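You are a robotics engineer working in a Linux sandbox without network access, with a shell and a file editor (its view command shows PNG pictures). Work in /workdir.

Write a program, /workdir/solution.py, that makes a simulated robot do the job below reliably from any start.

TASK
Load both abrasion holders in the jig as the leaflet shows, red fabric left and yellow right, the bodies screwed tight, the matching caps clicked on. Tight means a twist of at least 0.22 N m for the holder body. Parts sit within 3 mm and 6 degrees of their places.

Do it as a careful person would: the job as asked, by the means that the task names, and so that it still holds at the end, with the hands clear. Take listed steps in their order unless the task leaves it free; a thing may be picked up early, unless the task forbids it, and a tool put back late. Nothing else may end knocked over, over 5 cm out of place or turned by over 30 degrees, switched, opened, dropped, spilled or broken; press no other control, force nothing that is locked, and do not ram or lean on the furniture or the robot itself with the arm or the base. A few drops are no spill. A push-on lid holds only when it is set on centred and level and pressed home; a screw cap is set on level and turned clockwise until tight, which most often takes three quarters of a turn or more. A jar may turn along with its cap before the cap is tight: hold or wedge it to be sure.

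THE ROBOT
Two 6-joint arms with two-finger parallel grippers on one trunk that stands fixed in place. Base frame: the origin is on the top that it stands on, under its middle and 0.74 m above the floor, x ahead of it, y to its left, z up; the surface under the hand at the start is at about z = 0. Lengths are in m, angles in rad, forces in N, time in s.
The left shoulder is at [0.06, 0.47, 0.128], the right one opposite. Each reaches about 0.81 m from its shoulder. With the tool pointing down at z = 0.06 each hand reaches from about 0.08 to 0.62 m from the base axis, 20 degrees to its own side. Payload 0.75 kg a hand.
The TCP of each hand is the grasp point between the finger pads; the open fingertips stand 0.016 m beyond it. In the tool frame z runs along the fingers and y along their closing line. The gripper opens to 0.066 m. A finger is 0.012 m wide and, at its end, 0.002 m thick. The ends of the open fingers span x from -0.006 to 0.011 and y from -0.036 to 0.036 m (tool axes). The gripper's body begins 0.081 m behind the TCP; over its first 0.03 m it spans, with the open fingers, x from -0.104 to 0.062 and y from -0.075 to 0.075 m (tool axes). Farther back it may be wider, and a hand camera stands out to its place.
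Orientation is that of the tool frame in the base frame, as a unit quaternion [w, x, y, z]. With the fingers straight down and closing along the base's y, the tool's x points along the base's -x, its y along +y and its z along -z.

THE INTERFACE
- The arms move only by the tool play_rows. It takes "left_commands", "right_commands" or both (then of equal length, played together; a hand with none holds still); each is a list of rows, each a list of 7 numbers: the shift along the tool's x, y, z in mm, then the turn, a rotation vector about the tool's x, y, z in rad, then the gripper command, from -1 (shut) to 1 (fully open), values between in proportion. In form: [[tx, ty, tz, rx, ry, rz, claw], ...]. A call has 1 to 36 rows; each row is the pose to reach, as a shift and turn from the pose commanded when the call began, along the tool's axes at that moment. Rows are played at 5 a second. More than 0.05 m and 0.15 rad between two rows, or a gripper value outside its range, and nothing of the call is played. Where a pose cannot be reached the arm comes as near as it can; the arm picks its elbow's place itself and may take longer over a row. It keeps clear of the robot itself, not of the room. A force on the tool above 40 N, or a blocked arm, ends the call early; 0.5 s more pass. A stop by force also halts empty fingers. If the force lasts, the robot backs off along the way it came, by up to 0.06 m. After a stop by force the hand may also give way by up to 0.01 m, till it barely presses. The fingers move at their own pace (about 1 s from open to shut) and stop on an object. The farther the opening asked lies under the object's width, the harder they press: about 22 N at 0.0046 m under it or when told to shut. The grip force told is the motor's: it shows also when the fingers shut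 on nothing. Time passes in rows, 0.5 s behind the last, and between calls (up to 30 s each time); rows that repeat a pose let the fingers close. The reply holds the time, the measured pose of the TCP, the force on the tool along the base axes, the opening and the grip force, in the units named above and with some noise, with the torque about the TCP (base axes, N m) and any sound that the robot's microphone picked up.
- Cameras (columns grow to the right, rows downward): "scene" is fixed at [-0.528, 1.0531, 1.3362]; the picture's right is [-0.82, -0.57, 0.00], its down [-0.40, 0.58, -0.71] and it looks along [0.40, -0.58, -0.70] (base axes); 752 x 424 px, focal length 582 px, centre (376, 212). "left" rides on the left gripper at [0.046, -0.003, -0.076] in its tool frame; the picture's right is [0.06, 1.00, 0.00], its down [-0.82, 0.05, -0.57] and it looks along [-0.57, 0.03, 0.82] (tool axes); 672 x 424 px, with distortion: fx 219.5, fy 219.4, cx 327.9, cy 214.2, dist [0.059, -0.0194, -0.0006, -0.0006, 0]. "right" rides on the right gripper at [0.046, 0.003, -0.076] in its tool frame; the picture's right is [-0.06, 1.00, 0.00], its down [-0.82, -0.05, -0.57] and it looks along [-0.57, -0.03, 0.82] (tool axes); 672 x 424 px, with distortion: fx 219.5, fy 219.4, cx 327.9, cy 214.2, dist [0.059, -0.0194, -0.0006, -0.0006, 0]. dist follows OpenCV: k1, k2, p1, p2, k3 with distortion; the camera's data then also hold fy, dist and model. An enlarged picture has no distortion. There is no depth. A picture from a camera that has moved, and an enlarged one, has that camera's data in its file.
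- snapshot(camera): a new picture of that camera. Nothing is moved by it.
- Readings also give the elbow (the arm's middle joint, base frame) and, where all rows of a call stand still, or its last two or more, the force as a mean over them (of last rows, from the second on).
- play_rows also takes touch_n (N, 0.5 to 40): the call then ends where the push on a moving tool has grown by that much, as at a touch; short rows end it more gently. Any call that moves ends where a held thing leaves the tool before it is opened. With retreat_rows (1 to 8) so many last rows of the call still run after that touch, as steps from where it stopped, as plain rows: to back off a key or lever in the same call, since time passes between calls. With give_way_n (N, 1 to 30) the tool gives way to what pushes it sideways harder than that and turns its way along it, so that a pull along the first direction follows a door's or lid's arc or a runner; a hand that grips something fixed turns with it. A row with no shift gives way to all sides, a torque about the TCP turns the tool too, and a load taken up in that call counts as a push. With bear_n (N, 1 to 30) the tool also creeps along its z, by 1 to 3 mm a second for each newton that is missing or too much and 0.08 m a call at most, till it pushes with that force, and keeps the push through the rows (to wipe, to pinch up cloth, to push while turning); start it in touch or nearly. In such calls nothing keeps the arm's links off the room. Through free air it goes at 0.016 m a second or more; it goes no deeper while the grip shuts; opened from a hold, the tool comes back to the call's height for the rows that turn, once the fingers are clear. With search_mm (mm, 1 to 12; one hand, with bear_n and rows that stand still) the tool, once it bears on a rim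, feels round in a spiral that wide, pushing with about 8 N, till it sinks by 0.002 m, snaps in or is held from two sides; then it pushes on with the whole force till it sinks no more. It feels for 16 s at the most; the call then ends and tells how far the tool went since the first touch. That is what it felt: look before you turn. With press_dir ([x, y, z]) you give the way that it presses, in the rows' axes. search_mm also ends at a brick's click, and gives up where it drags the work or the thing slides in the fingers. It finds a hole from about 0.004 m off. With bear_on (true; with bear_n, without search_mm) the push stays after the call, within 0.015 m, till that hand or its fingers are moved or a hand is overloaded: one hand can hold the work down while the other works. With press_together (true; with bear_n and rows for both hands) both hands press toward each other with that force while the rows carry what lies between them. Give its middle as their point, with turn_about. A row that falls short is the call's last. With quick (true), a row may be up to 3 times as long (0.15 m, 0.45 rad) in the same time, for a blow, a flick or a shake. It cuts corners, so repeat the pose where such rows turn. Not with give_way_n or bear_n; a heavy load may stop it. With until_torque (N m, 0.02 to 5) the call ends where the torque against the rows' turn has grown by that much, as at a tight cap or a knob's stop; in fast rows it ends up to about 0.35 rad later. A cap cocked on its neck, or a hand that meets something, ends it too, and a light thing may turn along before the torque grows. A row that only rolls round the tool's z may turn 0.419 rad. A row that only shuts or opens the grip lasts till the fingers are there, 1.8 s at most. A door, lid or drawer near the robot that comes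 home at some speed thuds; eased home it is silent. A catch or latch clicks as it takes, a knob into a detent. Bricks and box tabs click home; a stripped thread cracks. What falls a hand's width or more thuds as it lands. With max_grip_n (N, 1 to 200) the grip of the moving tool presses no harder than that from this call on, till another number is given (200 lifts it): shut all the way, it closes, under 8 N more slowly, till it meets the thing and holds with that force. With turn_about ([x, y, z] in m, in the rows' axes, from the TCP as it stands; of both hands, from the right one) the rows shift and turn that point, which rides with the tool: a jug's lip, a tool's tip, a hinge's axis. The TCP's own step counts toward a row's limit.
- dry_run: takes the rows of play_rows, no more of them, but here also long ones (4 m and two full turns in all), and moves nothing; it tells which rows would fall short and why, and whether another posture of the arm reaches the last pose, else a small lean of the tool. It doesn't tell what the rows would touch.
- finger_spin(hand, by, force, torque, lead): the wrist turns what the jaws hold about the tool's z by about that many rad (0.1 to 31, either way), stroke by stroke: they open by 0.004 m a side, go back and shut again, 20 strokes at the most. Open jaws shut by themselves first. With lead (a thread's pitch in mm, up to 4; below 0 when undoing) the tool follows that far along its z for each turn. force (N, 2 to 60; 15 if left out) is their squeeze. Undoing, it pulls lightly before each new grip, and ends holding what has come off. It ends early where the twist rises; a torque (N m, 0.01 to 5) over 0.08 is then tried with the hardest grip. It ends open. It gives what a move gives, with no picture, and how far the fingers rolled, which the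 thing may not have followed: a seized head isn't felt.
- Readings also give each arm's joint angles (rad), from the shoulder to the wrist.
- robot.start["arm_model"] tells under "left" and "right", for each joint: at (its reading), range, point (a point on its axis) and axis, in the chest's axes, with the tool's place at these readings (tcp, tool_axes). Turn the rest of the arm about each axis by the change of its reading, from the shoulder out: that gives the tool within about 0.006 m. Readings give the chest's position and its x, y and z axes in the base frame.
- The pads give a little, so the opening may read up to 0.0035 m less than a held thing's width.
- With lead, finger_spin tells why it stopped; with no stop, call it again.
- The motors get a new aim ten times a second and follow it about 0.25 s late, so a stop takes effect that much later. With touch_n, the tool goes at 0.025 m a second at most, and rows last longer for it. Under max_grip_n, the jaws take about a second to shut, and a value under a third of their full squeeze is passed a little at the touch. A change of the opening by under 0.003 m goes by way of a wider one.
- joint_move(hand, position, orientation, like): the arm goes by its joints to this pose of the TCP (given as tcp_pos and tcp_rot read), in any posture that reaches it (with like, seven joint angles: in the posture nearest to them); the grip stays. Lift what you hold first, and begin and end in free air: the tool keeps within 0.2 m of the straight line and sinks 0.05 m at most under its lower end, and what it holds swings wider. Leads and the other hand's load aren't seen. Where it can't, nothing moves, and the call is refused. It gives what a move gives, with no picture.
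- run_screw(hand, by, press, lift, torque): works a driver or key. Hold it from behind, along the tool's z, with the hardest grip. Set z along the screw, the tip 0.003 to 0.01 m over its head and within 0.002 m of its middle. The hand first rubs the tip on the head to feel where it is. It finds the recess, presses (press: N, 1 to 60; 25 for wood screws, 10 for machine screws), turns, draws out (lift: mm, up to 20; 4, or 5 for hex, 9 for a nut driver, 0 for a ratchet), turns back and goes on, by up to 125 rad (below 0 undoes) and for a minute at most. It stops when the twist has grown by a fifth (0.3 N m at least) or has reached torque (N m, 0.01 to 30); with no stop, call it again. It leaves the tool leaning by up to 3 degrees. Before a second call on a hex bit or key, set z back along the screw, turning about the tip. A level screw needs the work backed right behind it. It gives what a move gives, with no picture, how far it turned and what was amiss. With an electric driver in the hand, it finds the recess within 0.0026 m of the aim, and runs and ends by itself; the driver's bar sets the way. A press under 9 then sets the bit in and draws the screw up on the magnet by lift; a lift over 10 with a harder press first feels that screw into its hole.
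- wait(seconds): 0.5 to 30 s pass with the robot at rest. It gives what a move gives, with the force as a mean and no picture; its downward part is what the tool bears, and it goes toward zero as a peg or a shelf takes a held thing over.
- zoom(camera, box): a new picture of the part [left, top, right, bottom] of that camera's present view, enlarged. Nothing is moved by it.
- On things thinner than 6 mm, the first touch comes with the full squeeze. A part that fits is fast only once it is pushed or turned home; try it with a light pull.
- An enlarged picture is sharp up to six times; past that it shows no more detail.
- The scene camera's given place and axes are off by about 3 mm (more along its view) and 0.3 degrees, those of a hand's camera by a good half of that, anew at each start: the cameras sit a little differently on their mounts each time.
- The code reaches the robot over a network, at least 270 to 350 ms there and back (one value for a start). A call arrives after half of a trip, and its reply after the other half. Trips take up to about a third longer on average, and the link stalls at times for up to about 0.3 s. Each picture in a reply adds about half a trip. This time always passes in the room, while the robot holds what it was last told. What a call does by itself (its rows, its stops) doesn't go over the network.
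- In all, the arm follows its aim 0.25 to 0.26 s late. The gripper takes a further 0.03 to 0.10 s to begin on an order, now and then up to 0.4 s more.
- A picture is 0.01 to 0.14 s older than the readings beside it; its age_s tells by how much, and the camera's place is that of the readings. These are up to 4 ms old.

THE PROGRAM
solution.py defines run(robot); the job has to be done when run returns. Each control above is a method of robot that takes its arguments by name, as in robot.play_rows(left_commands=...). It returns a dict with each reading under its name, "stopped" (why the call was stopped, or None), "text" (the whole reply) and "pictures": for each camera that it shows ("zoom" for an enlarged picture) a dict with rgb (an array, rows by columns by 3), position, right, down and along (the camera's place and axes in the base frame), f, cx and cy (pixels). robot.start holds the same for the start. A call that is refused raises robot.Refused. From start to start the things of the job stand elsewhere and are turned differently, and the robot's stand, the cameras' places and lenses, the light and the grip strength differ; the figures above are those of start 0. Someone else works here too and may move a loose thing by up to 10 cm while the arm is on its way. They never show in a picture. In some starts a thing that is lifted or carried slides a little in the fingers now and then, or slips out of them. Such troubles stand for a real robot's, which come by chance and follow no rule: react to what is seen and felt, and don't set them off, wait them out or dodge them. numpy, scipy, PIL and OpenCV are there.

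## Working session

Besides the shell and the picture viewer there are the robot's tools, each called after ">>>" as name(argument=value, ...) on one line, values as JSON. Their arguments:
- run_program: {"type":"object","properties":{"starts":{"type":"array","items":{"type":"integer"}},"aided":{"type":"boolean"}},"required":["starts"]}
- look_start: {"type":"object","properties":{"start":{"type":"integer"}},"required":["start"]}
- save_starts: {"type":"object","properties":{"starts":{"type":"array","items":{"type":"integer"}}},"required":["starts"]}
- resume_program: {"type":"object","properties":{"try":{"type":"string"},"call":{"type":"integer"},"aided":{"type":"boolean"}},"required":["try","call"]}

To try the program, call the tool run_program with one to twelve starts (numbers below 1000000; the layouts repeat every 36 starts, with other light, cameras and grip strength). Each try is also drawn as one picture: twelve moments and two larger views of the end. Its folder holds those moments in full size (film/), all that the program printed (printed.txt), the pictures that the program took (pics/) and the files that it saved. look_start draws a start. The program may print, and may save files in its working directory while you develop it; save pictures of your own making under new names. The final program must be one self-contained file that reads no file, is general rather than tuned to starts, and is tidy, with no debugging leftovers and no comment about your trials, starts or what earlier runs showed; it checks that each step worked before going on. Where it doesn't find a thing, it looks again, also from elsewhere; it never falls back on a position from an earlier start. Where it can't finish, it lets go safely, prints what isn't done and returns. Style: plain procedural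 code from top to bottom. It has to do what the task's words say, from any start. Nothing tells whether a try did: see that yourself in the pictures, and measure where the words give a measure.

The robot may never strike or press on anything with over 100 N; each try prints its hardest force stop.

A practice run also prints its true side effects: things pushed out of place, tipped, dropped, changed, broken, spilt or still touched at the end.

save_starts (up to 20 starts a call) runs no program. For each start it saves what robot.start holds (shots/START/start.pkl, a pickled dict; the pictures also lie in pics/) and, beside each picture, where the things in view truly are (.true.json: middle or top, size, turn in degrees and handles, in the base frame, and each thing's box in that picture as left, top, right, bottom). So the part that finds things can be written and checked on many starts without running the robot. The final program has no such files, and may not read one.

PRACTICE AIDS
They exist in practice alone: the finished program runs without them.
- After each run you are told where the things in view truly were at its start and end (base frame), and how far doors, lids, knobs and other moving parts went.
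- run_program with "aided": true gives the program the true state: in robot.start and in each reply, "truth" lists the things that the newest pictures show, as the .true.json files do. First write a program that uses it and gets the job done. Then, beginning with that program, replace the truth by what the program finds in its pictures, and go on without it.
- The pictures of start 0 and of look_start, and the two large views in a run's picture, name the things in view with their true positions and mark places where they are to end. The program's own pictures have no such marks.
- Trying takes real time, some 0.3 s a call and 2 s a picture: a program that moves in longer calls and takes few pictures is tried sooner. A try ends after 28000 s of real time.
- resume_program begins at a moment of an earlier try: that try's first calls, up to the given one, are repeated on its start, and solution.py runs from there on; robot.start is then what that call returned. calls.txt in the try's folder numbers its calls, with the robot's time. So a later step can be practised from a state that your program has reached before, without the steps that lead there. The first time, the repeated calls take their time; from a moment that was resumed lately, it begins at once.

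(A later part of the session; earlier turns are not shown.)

View /tmp/m.png

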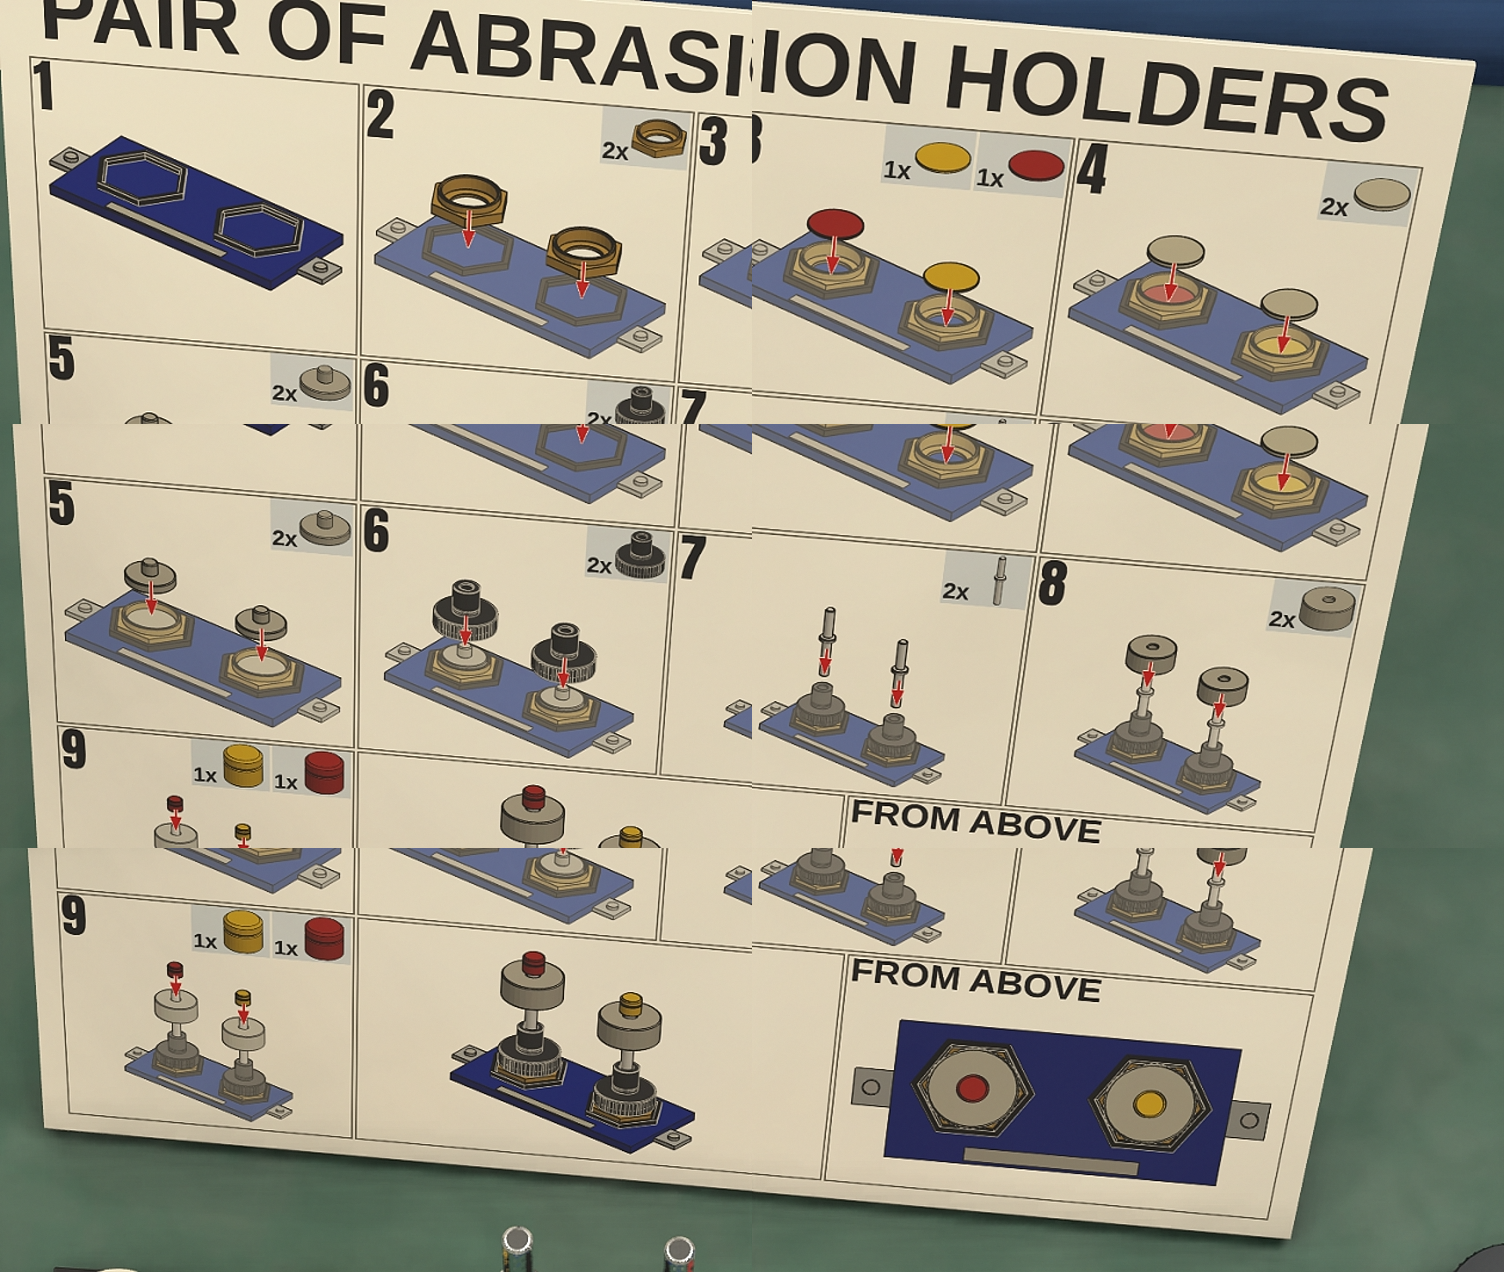

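View /tmp/m2.png

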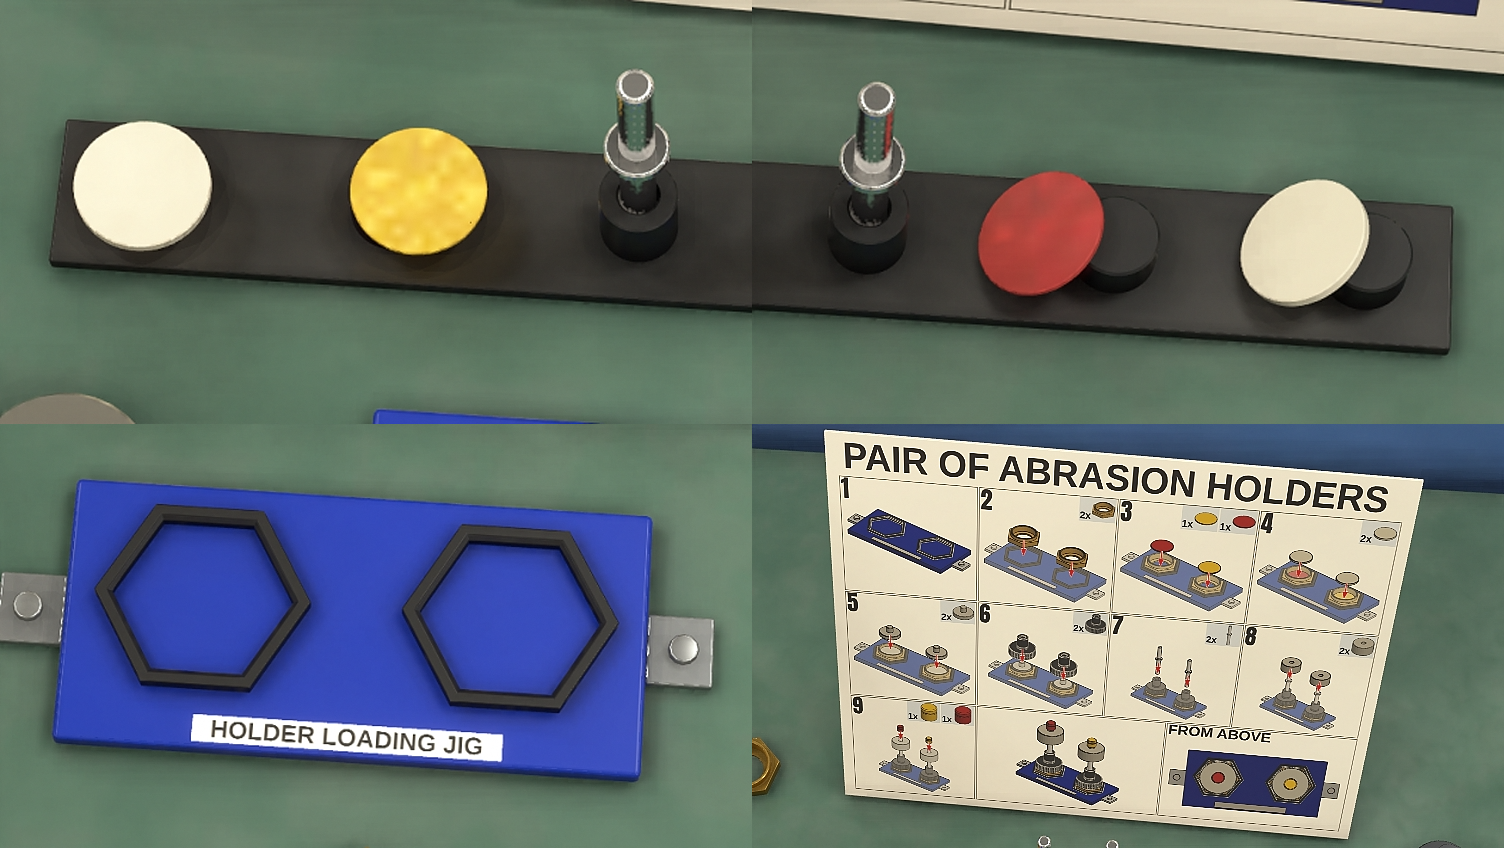

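```bash
cd /workdir
cat > solution.py <<'EOF'
import numpy as np, time, pickle
from scipy.spatial.transform import Rotation as Rot
def pose(r,h):
    q=r[h+'_tcp_rot']; return np.array(r[h+'_tcp_pos']), Rot.from_quat([q[1],q[2],q[3],q[0]]).as_matrix()
def run(robot):
    r=robot.start
    p0,R0=pose(r,'left')
    def go(rows,**k):
        t=time.time()
        r=robot.play_rows(left_commands=rows,**k)
        p,R=pose(r,'left')
        print(np.round(rows[-1],3), len(rows),'t',r['t'],'dp',np.round(R0.T@(p-p0)*1000,1),'dr',np.round(Rot.from_matrix(R0.T@R).as_rotvec(degrees=True),2),'F',r['left_force'],r['left_torque'],list(r['pictures']),round(time.time()-t,2))
        return r
    r=go([[0,0,0,0,0,0,1]]*2)
    print(r['text'])
    r=go([[0,0,10*i,0,0,0,1] for i in range(1,6)])
    r=go([[0,0,0,0,0,0,1]]*2)
    for i in range(8): r=go([[1,0,0,0,0,0,1]])
    for i in range(8): r=go([[-1,0,0,0,0,0,1]])
    for i in range(8): r=go([[0,1,0,0,0,0,1]])
    for i in range(8): r=go([[0,-1,0,0,0,0,1]])
    for i in range(8): r=go([[0,0,-1,0,0,0,1]])
    for i in range(8): r=go([[0,0,1,0,0,0,1]])
    t=time.time(); r=robot.snapshot(camera='left'); print(time.time()-t, r['text'], list(r))
    t=time.time(); r=robot.dry_run(left_commands=[[0,0,10,0,0,0,1]]); print(time.time()-t, r['text'], list(r))
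    t=time.time(); r=robot.wait(seconds=1); print(time.time()-t, r['text'], list(r))
EOF
```

```text
(no output)
```

>>> run_program(starts=[7])

```text
start 7: the program ran to its end; ended at 56 s after 54 calls; force stops 0; side effects: none; picture: runs/004_start7/film.png
truly, at the start (base frame, m): ring nut middle [0.405, 0.296, 0.007], turned 163.0 degrees; red fabric disc middle [0.313, -0.064, 0.015], turned 94.0 degrees; foam disc middle [0.308, 0.173, 0.021], turned 92.0 degrees; steel insert middle [0.183, 0.25, 0.009], turned 5.0 degrees; spindle middle [0.312, 0.036, 0.051], turned 90.0 degrees; loading weight middle [0.218, 0.186, 0.012], turned -94.0 degrees; ring nut middle [0.104, 0.003, 0.007], turned -125.0 degrees; yellow fabric disc middle [0.312, 0.097, 0.02], turned 90.0 degrees; foam disc middle [0.314, -0.137, 0.017], turned 98.0 degrees; steel insert middle [0.2, -0.228, 0.009], turned -52.0 degrees; spindle middle [0.312, -0.016, 0.051], turned 90.0 degrees; loading weight middle [0.079, -0.296, 0.012], turned -104.0 degrees; holder body middle [0.047, 0.295, 0.021], turned 22.0 degrees; red marker cap middle [0.353, -0.395, 0.008], turned -44.0 degrees; holder body middle [0.348, -0.286, 0.021], turned -115.0 degrees; yellow marker cap middle [0.26, 0.296, 0.008], turned -141.0 degrees
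truly, at the end (base frame, m): ring nut middle [0.405, 0.296, 0.007], turned 163.0 degrees; red fabric disc middle [0.313, -0.064, 0.015], turned 94.0 degrees; foam disc middle [0.308, 0.173, 0.021], turned 92.0 degrees; steel insert middle [0.183, 0.25, 0.009], turned 5.0 degrees; spindle middle [0.312, 0.036, 0.051], turned 90.0 degrees; loading weight middle [0.218, 0.186, 0.012], turned -94.0 degrees; ring nut middle [0.104, 0.003, 0.007], turned -125.0 degrees; yellow fabric disc middle [0.312, 0.097, 0.02], turned 90.0 degrees; foam disc middle [0.314, -0.137, 0.017], turned 98.0 degrees; steel insert middle [0.2, -0.228, 0.009], turned -52.0 degrees; spindle middle [0.312, -0.016, 0.051], turned 90.0 degrees; loading weight middle [0.079, -0.296, 0.012], turned -104.0 degrees; holder body middle [0.047, 0.295, 0.021], turned 22.0 degrees; red marker cap middle [0.353, -0.395, 0.008], turned -44.0 degrees; holder body middle [0.348, -0.286, 0.021], turned -115.0 degrees; yellow marker cap middle [0.26, 0.296, 0.008], turned -141.0 degrees
  0  0  0  1] 1 t 43.8 dp [ 1.3  0.1 44.3] dr [-0.   -0.11  0.11] F [-4.4, 0.7, -4.8] [-0.01, -0.25, 0.0] [] 0.66
[ 0  0 -1  0  0  0  1] 1 t 44.9 dp [ 1.1 -0.1 43.1] dr [-0.   -0.11  0.11] F [-5.3, -0.4, -4.9] [-0.02, -0.23, -0.02] [] 0.65
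[0 0 1 0 0 0 1] 1 t 45.9 dp [ 0.9 -0.5 42.9] dr [-0.   -0.11  0.11] F [-1.9, 0.5, -1.4] [0.03, -0.05, -0.05] [] 0.67
[0 0 1 0 0 0 1] 1 t 46.9 dp [ 0.9 -0.5 42.8] dr [-0.   -0.11  0.11] F [-1.5, 0.4, -0.2] [0.0, 0.15, 0.02] [] 0.65
[0 0 1 0 0 0 1] 1 t 47.9 dp [ 0.6 -0.5 42.9] dr [-0.   -0.11  0.11] F [0.7, 0.2, 3.6] [0.0, 0.22, -0.01] [] 0.81
[0 0 1 0 0 0 1] 1 t 48.9 dp [ 0.1 -0.3 43. ] dr [-0.   -0.23  0.11] F [1.5, 0.8, 3.5] [-0.02, 0.21, 0.01] [] 0.66
[0 0 1 0 0 0 1] 1 t 50.0 dp [-0.4 -0.4 43.8] dr [-0.   -0.34  0.11] F [2.0, -0.6, 4.1] [0.01, 0.19, 0.0] [] 0.68
[0 0 1 0 0 0 1] 1 t 51.0 dp [-0.3 -0.4 44.1] dr [-0.   -0.34  0.11] F [1.0, 0.0, 3.2] [-0.01, 0.24, -0.01] [] 0.68
[0 0 1 0 0 0 1] 1 t 52.0 dp [ 0.1 -0.4 45.4] dr [-0.   -0.23  0.11] F [1.2, -0.7, 4.0] [0.0, 0.22, 0.01] [] 0.64
[0 0 1 0 0 0 1] 1 t 53.0 dp [-0.4 -0.4 46.2] dr [-0.   -0.46  0.11] F [1.6, 0.7, 4.4] [-0.01, 0.22, 0.0] [] 0.81
1.151458501815796 taken ['stopped', 'text', 'taken', 'pictures']
0.3470191955566406 every row is in reach ['stopped', 'text', 'every row is in reach', 'pictures']
1.0046892166137695 t: 55.6
left_tcp_pos: [0.3296, 0.4738, 0.2268]
left_tcp_rot: [-0.001, 0.001, 1.0, 0.001]
left_force: [0.9, -0.7, 3.6]
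left_mean force: [1.4, 0.33, 3.39]
left_torque: [0.01, 0.19, 0.0]
left_grip_width: 0.0659
left_grip_force: 0.0
left_joint angles: [-0.012, -0.293, 0.0, 1.883, -0.002, 1.553, -0.016]
left_elbow: [0.0312, 0.4675, 0.4313]
right_tcp_pos: [0.3962, -0.4704, 0.2042]
right_tcp_rot: [-0.004, -0.002, 1.0, -0.002]
right_force: [0.0, -0.8, 0.1]
right_mean force: [-0.21, 0.08, -0.17]
right_torque: [0.0, 0.01, -0.01]
right_grip_width: 0.066
right_grip_force: 0.1
right_joint angles: [0.0, -0.066, 0.0, 1.73, -0.003, 1.489, -0.003]
right_elbow: [0.0979, -0.4699, 0.4312]
chest position: [-0.0001, -0.0, 0.1279]
chest axes: [[1.0, 0.0, 0.0], [0.0, 1.0, 0.0], [0.0, 0.0, 1.0]] ['stopped', 'text', 't', 'left_tcp_pos', 'left_tcp_rot', 'left_force', 'left_mean force', 'left_torque', 'left_grip_width', 'left_grip_force', 'left_joint angles', 'left_elbow', 'right_tcp_pos', 'right_tcp_rot', 'right_force', 'right_mean force', 'right_torque', 'right_grip_width', 'right_grip_force', 'right_joint angles', 'right_elbow', 'chest position', 'chest axes', 'pictures']
```

```bash
cd /workdir; cat runs/004*/printed.txt | cut -c1-220; ls runs/004*/pics | wc -l
```

```text
[0 0 0 0 0 0 1] 2 t 1.1 dp [0. 0. 0.] dr [0. 0. 0.] F [1.9, 0.1, 1.3] [-0.02, 0.13, -0.03] [] 0.72
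t: 1.1
left_tcp_pos: [0.3298, 0.4742, 0.2735]
left_tcp_rot: [-0.004, 0.0, 1.0, 0.001]
left_force: [1.9, 0.1, 1.3]
left_mean force: [1.1, 0.52, 1.21]
left_torque: [-0.02, 0.13, -0.03]
left_grip_width: 0.0659
left_grip_force: 0.1
left_joint angles: [-0.016, -0.279, 0.0, 1.714, -0.002, 1.716, -0.016]
left_elbow: [0.0366, 0.4706, 0.432]
right_tcp_pos: [0.3959, -0.4702, 0.2044]
right_tcp_rot: [-0.005, -0.002, 1.0, -0.002]
right_force: [0.3, 0.2, -0.4]
right_mean force: [0.05, 0.2, 0.61]
right_torque: [0.02, 0.16, 0.03]
right_grip_width: 0.066
right_grip_force: 0.0
right_joint angles: [0.002, -0.068, 0.0, 1.73, -0.003, 1.491, -0.003]
right_elbow: [0.0979, -0.4699, 0.4312]
left joints allow a turn about the tool's z of: [2.967, -2.967]
chest position: [-0.0001, -0.0, 0.1279]
chest axes: [[1.0, 0.0, 0.0], [0.0, 1.0, 0.0], [0.0, 0.0, 1.0]]
[ 0  0 50  0  0  0  1] 5 t 3.0 dp [-1.6 -0.  50.2] dr [-0.    0.46  0.  ] F [5.0, -0.4, 4.0] [-0.06, 0.2, 0.04] [] 0.92
[0 0 0 0 0 0 1] 2 t 4.3 dp [-1.5  0.1 50.5] dr [-0.    0.46  0.  ] F [5.2, -0.7, 3.1] [-0.06, 0.21, 0.02] [] 0.61
[1 0 0 0 0 0 1] 1 t 5.3 dp [-0.8 -0.  52.1] dr [-0.    0.69  0.  ] F [7.0, 0.8, 4.3] [-0.03, 0.21, 0.02] [] 0.48
[1 0 0 0 0 0 1] 1 t 6.3 dp [-0.6 -0.  52.2] dr [-0.    0.69  0.  ] F [7.4, 0.0, 3.3] [-0.02, 0.12, 0.0] [] 0.82
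[1 0 0 0 0 0 1] 1 t 7.3 dp [ 0.4 -0.  52.3] dr [-0.    0.57  0.  ] F [8.3, 0.8, 3.7] [-0.05, 0.1, -0.03] [] 0.6
[1 0 0 0 0 0 1] 1 t 8.3 dp [ 0.6 -0.  52.4] dr [-0.    0.57  0.  ] F [7.5, -0.5, 2.8] [-0.04, 0.11, 0.01] [] 0.61
[1 0 0 0 0 0 1] 1 t 9.3 dp [ 1.9 -0.1 52.5] dr [-0.    0.57  0.  ] F [6.5, 0.7, 2.7] [-0.01, 0.07, -0.03] [] 0.59
[1 0 0 0 0 0 1] 1 t 10.3 dp [ 3.  -0.1 52.4] dr [-0.    0.57  0.  ] F [6.4, 0.0, 3.4] [-0.05, 0.03, 0.0] [] 0.62
[1 0 0 0 0 0 1] 1 t 11.3 dp [ 4.   0.1 52.5] dr [-0.    0.57  0.  ] F [7.5, 0.9, 2.2] [-0.02, 0.03, 0.03] [] 0.63
[1 0 0 0 0 0 1] 1 t 12.3 dp [ 5.2 -0.  52.4] dr [-0.    0.57  0.  ] F [7.6, 1.4, 3.2] [-0.06, 0.01, -0.02] [] 0.78
[-1  0  0  0  0  0  1] 1 t 13.5 dp [ 5.7 -0.1 52.3] dr [-0.    0.57  0.  ] F [5.1, 1.3, 2.3] [-0.07, 0.05, 0.05] [] 0.65
[-1  0  0  0  0  0  1] 1 t 14.5 dp [ 5.9 -0.3 52.4] dr [-0.    0.57  0.  ] F [2.9, 0.9, 0.1] [0.01, 0.07, 0.02] [] 0.62
[-1  0  0  0  0  0  1] 1 t 15.4 dp [ 5.8 -0.3 52.2] dr [-0.    0.46  0.  ] F [-3.1, 0.3, -4.7] [0.0, -0.1, 0.01] [] 0.61
[-1  0  0  0  0  0  1] 1 t 16.5 dp [ 5.3 -0.2 51.9] dr [-0.    0.46  0.  ] F [-4.5, 0.0, -3.6] [-0.05, 0.03, -0.01] [] 0.62
[-1  0  0  0  0  0  1] 1 t 17.5 dp [ 5.1 -0.2 51.6] dr [-0.    0.34  0.  ] F [-3.8, -0.8, -4.2] [-0.02, 0.08, 0.0] [] 0.8
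[-1  0  0  0  0  0  1] 1 t 18.6 dp [ 4.9 -0.  51. ] dr [-0.    0.23  0.  ] F [-6.3, -0.3, -3.9] [-0.03, 0.15, -0.01] [] 0.62
[-1  0  0  0  0  0  1] 1 t 19.6 dp [ 4.6 -0.3 50.8] dr [-0.    0.11  0.11] F [-6.5, 1.4, -3.5] [-0.06, 0.24, -0.03] [] 0.62
[-1  0  0  0  0  0  1] 1 t 20.6 dp [ 3.3 -0.3 51. ] dr [-0.    0.11  0.11] F [-6.2, 0.6, -2.9] [-0.01, 0.26, 0.01] [] 0.65
[0 1 0 0 0 0 1] 1 t 21.6 dp [ 3.  -0.  50.9] dr [-0.    0.11  0.  ] F [-7.2, -0.6, -3.4] [-0.01, 0.2, 0.01] [] 0.61
[0 1 0 0 0 0 1] 1 t 22.6 dp [ 2.   0.4 49.5] dr [-0.   -0.11 -0.  ] F [-6.3, -1.3, -4.7] [-0.02, -0.01, 0.0] [] 0.62
[0 1 0 0 0 0 1] 1 t 23.6 dp [ 2.   2.  49.3] dr [ 0.   -0.11 -0.11] F [-5.9, -1.0, -3.5] [-0.01, -0.01, 0.03] [] 0.81
[0 1 0 0 0 0 1] 1 t 24.6 dp [ 1.7  3.1 49.3] dr [ 0.   -0.11 -0.11] F [-1.7, -0.8, -1.1] [-0.02, 0.12, 0.02] [] 0.62
[0 1 0 0 0 0 1] 1 t 25.6 dp [ 1.6  4.5 49.2] dr [ 0.   -0.11 -0.11] F [-2.6, -0.4, -0.7] [-0.03, 0.05, 0.02] [] 0.63
[0 1 0 0 0 0 1] 1 t 26.6 dp [ 1.7  5.8 49.2] dr [ 0.   -0.11 -0.11] F [-3.0, -0.5, -1.2] [-0.06, 0.06, 0.01] [] 0.63
[0 1 0 0 0 0 1] 1 t 27.7 dp [ 1.6  6.1 49.1] dr [ 0.   -0.11 -0.11] F [-1.8, -1.1, 1.7] [0.0, 0.26, 0.0] [] 0.62
[0 1 0 0 0 0 1] 1 t 28.7 dp [ 1.4  7.3 49.1] dr [-0.   -0.11 -0.  ] F [-2.8, -0.6, -1.9] [-0.03, 0.02, 0.0] [] 0.64
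[ 0 -1  0  0  0  0  1] 1 t 29.7 dp [ 1.3  7.3 49.1] dr [-0.   -0.23 -0.  ] F [-3.6, 0.8, -1.5] [-0.02, 0.03, -0.01] [] 0.79
[ 0 -1  0  0  0  0  1] 1 t 30.7 dp [ 1.2  6.9 49. ] dr [-0.   -0.23  0.11] F [-4.3, 0.0, -1.8] [0.01, 0.01, -0.01] [] 0.6
[ 0 -1  0  0  0  0  1] 1 t 31.7 dp [ 1.1  5.6 48.9] dr [-0.   -0.23 -0.  ] F [-1.4, 0.8, -0.4] [0.03, -0.04, -0.03] [] 0.61
[ 0 -1  0  0  0  0  1] 1 t 32.7 dp [ 1.   5.3 48.9] dr [-0.   -0.23 -0.  ] F [-3.4, 0.5, -1.2] [-0.04, 0.0, 0.0] [] 0.64
[ 0 -1  0  0  0  0  1] 1 t 33.7 dp [ 0.9  3.8 48.8] dr [-0.   -0.23 -0.  ] F [-0.7, -0.2, 2.0] [0.0, 0.14, -0.01] [] 0.61
[ 0 -1  0  0  0  0  1] 1 t 34.7 dp [ 0.8  2.7 48.9] dr [-0.   -0.23 -0.  ] F [-3.0, -0.2, -1.6] [0.0, -0.05, -0.03] [] 0.61
[ 0 -1  0  0  0  0  1] 1 t 35.7 dp [ 0.8  1.3 48.8] dr [-0.   -0.23 -0.  ] F [-1.6, 1.1, -1.4] [-0.01, -0.01, -0.02] [] 0.83
[ 0 -1  0  0  0  0  1] 1 t 36.7 dp [ 0.8  0.9 48.8] dr [-0.   -0.23  0.11] F [-0.6, 1.0, 0.7] [-0.03, 0.12, -0.05] [] 0.6
[ 0  0 -1  0  0  0  1] 1 t 37.7 dp [ 0.5  0.4 49. ] dr [-0.   -0.23  0.11] F [-3.2, 0.7, -3.3] [0.01, -0.25, -0.02] [] 0.63
[ 0  0 -1  0  0  0  1] 1 t 38.8 dp [ 0.5  0.4 48.8] dr [-0.   -0.23  0.11] F [-1.2, 0.9, -2.8] [-0.01, -0.24, 0.02] [] 0.67
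[ 0  0 -1  0  0  0  1] 1 t 39.8 dp [ 1.4  0.  48. ] dr [-0.   -0.    0.11] F [-4.9, 1.2, -4.5] [-0.02, -0.19, 0.0] [] 0.62
[ 0  0 -1  0  0  0  1] 1 t 40.8 dp [ 1.2  0.  46.5] dr [-0.   -0.11  0.11] F [-4.7, 0.0, -4.0] [0.02, -0.24, 0.02] [] 0.66
[ 0  0 -1  0  0  0  1] 1 t 41.8 dp [ 1.1  0.  46.2] dr [-0.   -0.11  0.11] F [-4.2, -0.4, -4.0] [-0.03, -0.22, -0.01] [] 0.86
[ 0  0 -1  0  0  0  1] 1 t 42.8 dp [ 1.1  0.1 45.1] dr [-0.   -0.11  0.11] F [-5.3, 0.0, -4.8] [0.0, -0.23, -0.02] [] 0.65
[ 0  0 -1  0  0  0  1] 1 t 43.8 dp [ 1.3  0.1 44.3] dr [-0.   -0.11  0.11] F [-4.4, 0.7, -4.8] [-0.01, -0.25, 0.0] [] 0.66
[ 0  0 -1  0  0  0  1] 1 t 44.9 dp [ 1.1 -0.1 43.1] dr [-0.   -0.11  0.11] F [-5.3, -0.4, -4.9] [-0.02, -0.23, -0.02] [] 0.65
[0 0 1 0 0 0 1] 1 t 45.9 dp [ 0.9 -0.5 42.9] dr [-0.   -0.11  0.11] F [-1.9, 0.5, -1.4] [0.03, -0.05, -0.05] [] 0.67
[0 0 1 0 0 0 1] 1 t 46.9 dp [ 0.9 -0.5 42.8] dr [-0.   -0.11  0.11] F [-1.5, 0.4, -0.2] [0.0, 0.15, 0.02] [] 0.65
[0 0 1 0 0 0 1] 1 t 47.9 dp [ 0.6 -0.5 42.9] dr [-0.   -0.11  0.11] F [0.7, 0.2, 3.6] [0.0, 0.22, -0.01] [] 0.81
[0 0 1 0 0 0 1] 1 t 48.9 dp [ 0.1 -0.3 43. ] dr [-0.   -0.23  0.11] F [1.5, 0.8, 3.5] [-0.02, 0.21, 0.01] [] 0.66
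[0 0 1 0 0 0 1] 1 t 50.0 dp [-0.4 -0.4 43.8] dr [-0.   -0.34  0.11] F [2.0, -0.6, 4.1] [0.01, 0.19, 0.0] [] 0.68
[0 0 1 0 0 0 1] 1 t 51.0 dp [-0.3 -0.4 44.1] dr [-0.   -0.34  0.11] F [1.0, 0.0, 3.2] [-0.01, 0.24, -0.01] [] 0.68
[0 0 1 0 0 0 1] 1 t 52.0 dp [ 0.1 -0.4 45.4] dr [-0.   -0.23  0.11] F [1.2, -0.7, 4.0] [0.0, 0.22, 0.01] [] 0.64
[0 0 1 0 0 0 1] 1 t 53.0 dp [-0.4 -0.4 46.2] dr [-0.   -0.46  0.11] F [1.6, 0.7, 4.4] [-0.01, 0.22, 0.0] [] 0.81
1.151458501815796 taken ['stopped', 'text', 'taken', 'pictures']
0.3470191955566406 every row is in reach ['stopped', 'text', 'every row is in reach', 'pictures']
1.0046892166137695 t: 55.6
left_tcp_pos: [0.3296, 0.4738, 0.2268]
left_tcp_rot: [-0.001, 0.001, 1.0, 0.001]
left_force: [0.9, -0.7, 3.6]
left_mean force: [1.4, 0.33, 3.39]
left_torque: [0.01, 0.19, 0.0]
left_grip_width: 0.0659
left_grip_force: 0.0
left_joint angles: [-0.012, -0.293, 0.0, 1.883, -0.002, 1.553, -0.016]
left_elbow: [0.0312, 0.4675, 0.4313]
right_tcp_pos: [0.3962, -0.4704, 0.2042]
right_tcp_rot: [-0.004, -0.002, 1.0, -0.002]
right_force: [0.0, -0.8, 0.1]
right_mean force: [-0.21, 0.08, -0.17]
right_torque: [0.0, 0.01, -0.01]
right_grip_width: 0.066
right_grip_force: 0.1
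right_joint angles: [0.0, -0.066, 0.0, 1.73, -0.003, 1.489, -0.003]
right_elbow: [0.0979, -0.4699, 0.4312]
chest position: [-0.0001, -0.0, 0.1279]
chest axes: [[1.0, 0.0, 0.0], [0.0, 1.0, 0.0], [0.0, 0.0, 1.0]] ['stopped', 'text', 't', 'left_tcp_pos', 'left_tcp_rot', 'left_force', 'left_mean force', 'left_torque', 'left_grip_width', 'left_grip_force', 'left_joint a
8
```

```bash
mkdir -p /workdir/dev; cd /workdir
cat > dev/base0.py <<'EOF'
import numpy as np, pickle, time
from scipy.spatial.transform import Rotation as Rot
LOG=[]
def pose(r,h):
    q=r[h+'_tcp_rot']; return np.array(r[h+'_tcp_pos']), Rot.from_quat([q[1],q[2],q[3],q[0]]).as_matrix()
def down(yaw):
    return Rot.from_euler('z',yaw).as_matrix()@np.diag([-1.,1,-1])
class Arm:
    def __init__(s,robot,h):
        s.robot=robot; s.h=h; s.p,s.R=pose(robot.start,h); s.claw=1; s.r=robot.start
    def play(s,poses,**k):
        rows=[[*(s.R.T@(p-s.p)*1000),*Rot.from_matrix(s.R.T@R).as_rotvec(),s.claw] for p,R in poses]
        rows=[[float(x) for x in w] for w in rows]
        s.r=s.robot.play_rows(**{s.h+'_commands':rows},**k)
        s.p,s.R=poses[-1]
        if s.r['stopped']: print('stopped',s.r['stopped'])
        LOG.append(dict(kind='move',h=s.h,cmd=(s.p,s.R),r={a:b for a,b in s.r.items() if a!='pictures'}))
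        return s.r
    def go(s,p,R,step=0.03,hold=0,**k):
        p=np.array(p,float); w=Rot.from_matrix(s.R.T@R).as_rotvec()
        n=int(max(1,np.ceil(np.linalg.norm(p-s.p)/step),np.ceil(np.linalg.norm(w)/0.14)))
        return s.play([(s.p+(p-s.p)*i/n,s.R@Rot.from_rotvec(w*i/n).as_matrix()) for i in range(1,n+1)]+[(p,R)]*hold,**k)
    def snap(s,box=None,cam=None):
        cam=cam or s.h
        c=s.robot.snapshot(camera=cam)['pictures'][cam] if box is None else s.robot.zoom(camera=cam,box=box)['pictures']['zoom']
        LOG.append(dict(kind='pic',h=s.h,cam=cam,box=box,c=c,cmd=(s.p,s.R),r={a:b for a,b in s.r.items() if a!='pictures'}))
        return c
def proj0(c,P):
    d=np.array(P)-c['position']; z=d@c['along']
    return np.array([c['cx']+c['f']*(d@c['right'])/z,c['cy']+c['f']*(d@c['down'])/z])
def zbox(c,P,w):
    u=proj0(c,P); H,W=c['rgb'].shape[:2]; h=w*H/W
    l=min(max(u[0]-w/2,0),W-w); t=min(max(u[1]-h/2,0),H-h)
    return [int(l),int(t),int(l+w),int(t+h)]
def save(robot):
    pickle.dump(dict(log=LOG,start=robot.start),open('log.pkl','wb'))
EOF
cat > dev/e1.py <<'EOF'
def run(robot):
    A={h:Arm(robot,h) for h in ('left','right')}
    sc=robot.start['pictures']['scene']
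    sp=[t['centre'] for t in robot.start['truth'] if t['name']=='spindle']
    J=np.mean(sp,0)*[1,1,0]-[0.11,0,0]
    for h,sg in (('left',1),('right',-1)):
        a=A[h]; a.go([a.p[0],a.p[1],0.28],a.R); a.go([0.30,sg*0.47,0.25],down(0))
    a=A['left']
    a.snap(zbox(sc,J,130),'scene')
    for t in robot.start['truth']:
        if t['name'] in('ring nut','holder body','steel insert','loading weight','red marker cap') and t['centre'][1]>-0.3: a.snap(zbox(sc,t['centre'],80),'scene')
    rng=np.random.default_rng(0)
    for h,sg in (('left',1),('right',-1)):
        a=A[h]
        a.go(J+[0,sg*0.1,0.22],down(0))
        P=[(0,0.045,0.2,0),(0,0.045,0.13,0),(0,0.045,0.06,0),(0,-0.045,0.06,0),(0,-0.045,0.13,0),(0,-0.045,0.13,-0.7),(0,0.045,0.13,-1.4),(0,0.045,0.07,-1.4),(0,0.045,0.13,-0.7),(0,0.0,0.13,0.5),
           (-0.05,0.15,0.13,-0.7),(-0.05,0.15,0.07,-1.4),(-0.05,0.15,0.2,-1.4),(0.05,0.22,0.2,-1.4),(0.05,0.22,0.1,-1.4),(-0.08,0.25,0.15,-1.2),(-0.08,0.25,0.25,-0.5),(-0.05,0.0,0.28,0),(-0.05,-0.12,0.2,0.2),(0,0.045,0.2,0),(0,0.045,0.13,0),(0,0.045,0.2,0)]
        for x,y,z,yaw in P:
            a.go(J+[x,sg*y,z],down(sg*yaw),hold=1); a.snap()
        a.snap(zbox(sc,a.p+[0,0,0.08],260),'scene')
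        a.go([0.30,sg*0.47,0.25],down(0))
    save(robot)
EOF
cat dev/base0.py dev/e1.py > solution.py
```

```text
(no output)
```

>>> run_program(starts=[7,2], aided=true)

```text
start 7: the program ran to its end; ended at 130 s after 107 calls; force stops 0; side effects: none; picture: runs/005_start7/film.png
truly, at the start (base frame, m): ring nut middle [0.405, 0.296, 0.007], turned 163.0 degrees; red fabric disc middle [0.313, -0.064, 0.015], turned 94.0 degrees; foam disc middle [0.308, 0.173, 0.021], turned 92.0 degrees; steel insert middle [0.183, 0.25, 0.009], turned 5.0 degrees; spindle middle [0.312, 0.036, 0.051], turned 90.0 degrees; loading weight middle [0.218, 0.186, 0.012], turned -94.0 degrees; ring nut middle [0.104, 0.003, 0.007], turned -125.0 degrees; yellow fabric disc middle [0.312, 0.097, 0.02], turned 90.0 degrees; foam disc middle [0.314, -0.137, 0.017], turned 98.0 degrees; steel insert middle [0.2, -0.228, 0.009], turned -52.0 degrees; spindle middle [0.312, -0.016, 0.051], turned 90.0 degrees; loading weight middle [0.079, -0.296, 0.012], turned -104.0 degrees; holder body middle [0.047, 0.295, 0.021], turned 22.0 degrees; red marker cap middle [0.353, -0.395, 0.008], turned -44.0 degrees; holder body middle [0.348, -0.286, 0.021], turned -115.0 degrees; yellow marker cap middle [0.26, 0.296, 0.008], turned -141.0 degrees
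truly, at the end (base frame, m): ring nut middle [0.405, 0.296, 0.007], turned 163.0 degrees; red fabric disc middle [0.313, -0.064, 0.015], turned 94.0 degrees; foam disc middle [0.308, 0.173, 0.021], turned 92.0 degrees; steel insert middle [0.183, 0.25, 0.009], turned 5.0 degrees; spindle middle [0.312, 0.036, 0.051], turned 90.0 degrees; loading weight middle [0.218, 0.186, 0.012], turned -94.0 degrees; ring nut middle [0.104, 0.003, 0.007], turned -125.0 degrees; yellow fabric disc middle [0.312, 0.097, 0.02], turned 90.0 degrees; foam disc middle [0.314, -0.137, 0.017], turned 98.0 degrees; steel insert middle [0.2, -0.228, 0.009], turned -52.0 degrees; spindle middle [0.312, -0.016, 0.051], turned 90.0 degrees; loading weight middle [0.079, -0.296, 0.012], turned -104.0 degrees; holder body middle [0.047, 0.295, 0.021], turned 22.0 degrees; red marker cap middle [0.353, -0.395, 0.008], turned -44.0 degrees; holder body middle [0.348, -0.286, 0.021], turned -115.0 degrees; yellow marker cap middle [0.26, 0.296, 0.008], turned -141.0 degrees

start 2: the program ran to its end; ended at 134 s after 104 calls; force stops 1, the hardest at 42 N; side effects: none; picture: runs/005_start2/film.png
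truly, at the start (base frame, m): ring nut middle [0.35, 0.218, 0.007], turned 81.0 degrees; red fabric disc middle [0.361, -0.187, 0.02], turned 87.0 degrees; foam disc middle [0.362, 0.075, 0.021], turned 90.0 degrees; steel insert middle [0.147, 0.013, 0.009], turned -174.0 degrees; spindle middle [0.362, -0.064, 0.051], turned 90.0 degrees; loading weight middle [0.301, 0.33, 0.012], turned -17.0 degrees; ring nut middle [0.244, -0.564, 0.007], turned -153.0 degrees; yellow fabric disc middle [0.363, 0.015, 0.02], turned 89.0 degrees; foam disc middle [0.362, -0.255, 0.021], turned 90.0 degrees; steel insert middle [0.272, -0.43, 0.009], turned 101.0 degrees; spindle middle [0.362, -0.116, 0.051], turned 90.0 degrees; loading weight middle [0.493, -0.366, 0.012], turned -118.0 degrees; holder body middle [0.206, 0.187, 0.021], turned 140.0 degrees; red marker cap middle [0.226, -0.232, 0.008], turned -154.0 degrees; holder body middle [0.367, -0.535, 0.021], turned -164.0 degrees; yellow marker cap middle [0.106, 0.128, 0.008], turned 86.0 degrees
truly, at the end (base frame, m): ring nut middle [0.35, 0.218, 0.007], turned 81.0 degrees; red fabric disc middle [0.361, -0.187, 0.02], turned 87.0 degrees; foam disc middle [0.362, 0.075, 0.021], turned 90.0 degrees; steel insert middle [0.147, 0.013, 0.009], turned -174.0 degrees; spindle middle [0.362, -0.064, 0.051], turned 90.0 degrees; loading weight middle [0.301, 0.33, 0.012], turned -17.0 degrees; ring nut middle [0.244, -0.564, 0.007], turned -153.0 degrees; yellow fabric disc middle [0.363, 0.015, 0.02], turned 89.0 degrees; foam disc middle [0.362, -0.255, 0.021], turned 90.0 degrees; steel insert middle [0.272, -0.43, 0.009], turned 101.0 degrees; spindle middle [0.362, -0.116, 0.051], turned 90.0 degrees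; loading weight middle [0.493, -0.366, 0.012], turned -118.0 degrees; holder body middle [0.206, 0.187, 0.021], turned 140.0 degrees; red marker cap middle [0.167, -0.254, 0.008], turned -146.0 degrees; holder body middle [0.367, -0.535, 0.021], turned -164.0 degrees; yellow marker cap middle [0.106, 0.128, 0.008], turned 86.0 degrees
stopped stopped in row 2 (left hand): the force on the tool passed its limit at 42 N (the readings are from after the stop); the commanded pose is now the measured one
```

```bash
cd /workdir; ls runs; ls runs/005* runs/006*
```

```text
001_start0
003_start7
004_start7
005_start2
005_start7
runs/005_start2:
calls.txt
film
film.png
log.pkl
pics
printed.txt
solution.py

runs/005_start7:
calls.txt
film
film.png
log.pkl
pics
printed.txt
solution.pyls: cannot access 'runs/006*': No such file or directory
```

```bash
cd /workdir; cat > dev/ld.py <<'EOF'
import pickle, numpy as np, glob
from PIL import Image
def load(d): return pickle.load(open(glob.glob(f'/workdir/runs/{d}/log.pkl')[0],'rb'))
def sheet(ims,cols,path='/tmp/m.png',scale=1):
    import cv2
    ims=[cv2.resize(i,None,fx=scale,fy=scale,interpolation=cv2.INTER_AREA) if scale!=1 else i for i in ims]
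    H=max(i.shape[0] for i in ims); W=max(i.shape[1] for i in ims)
    rows=-(-len(ims)//cols); o=np.zeros((rows*H,cols*W,3),np.uint8)
    for k,i in enumerate(ims): o[k//cols*H:k//cols*H+i.shape[0],k%cols*W:k%cols*W+i.shape[1]]=i
    Image.fromarray(o).save(path)
EOF
cd dev; python3 -c "
from ld import *
L=load('005_start2')['log']
for i,e in enumerate(L):
    if e['kind']=='move' and e['r']['stopped']: print(i,e['h'],np.round(e['cmd'][0],3),e['r']['left_tcp_pos'],e['r']['left_tcp_rot'],e['r']['left_force'], L[i-2]['cmd'][0])
P=[e for e in L if e['kind']=='pic']
S=[e['c']['rgb'] for e in P if e['cam']=='scene']
print(len(S))
sheet([s[:,120:640] for s in S[1:]],3)
P=[e for e in load('005_start7')['log'] if e['kind']=='pic' and e['cam']=='left']
sheet([P[i]['c']['rgb'] for i in (0,2,7,10)],2,'/tmp/m2.png')
"
```

```text
17 left [ 0.252 -0.135  0.06 ] [0.2535, -0.0521, 0.0282] [0.005, 0.002, 1.0, -0.012] [5.4, -16.5, 5.1] [ 0.252 -0.045  0.06 ]
8
```

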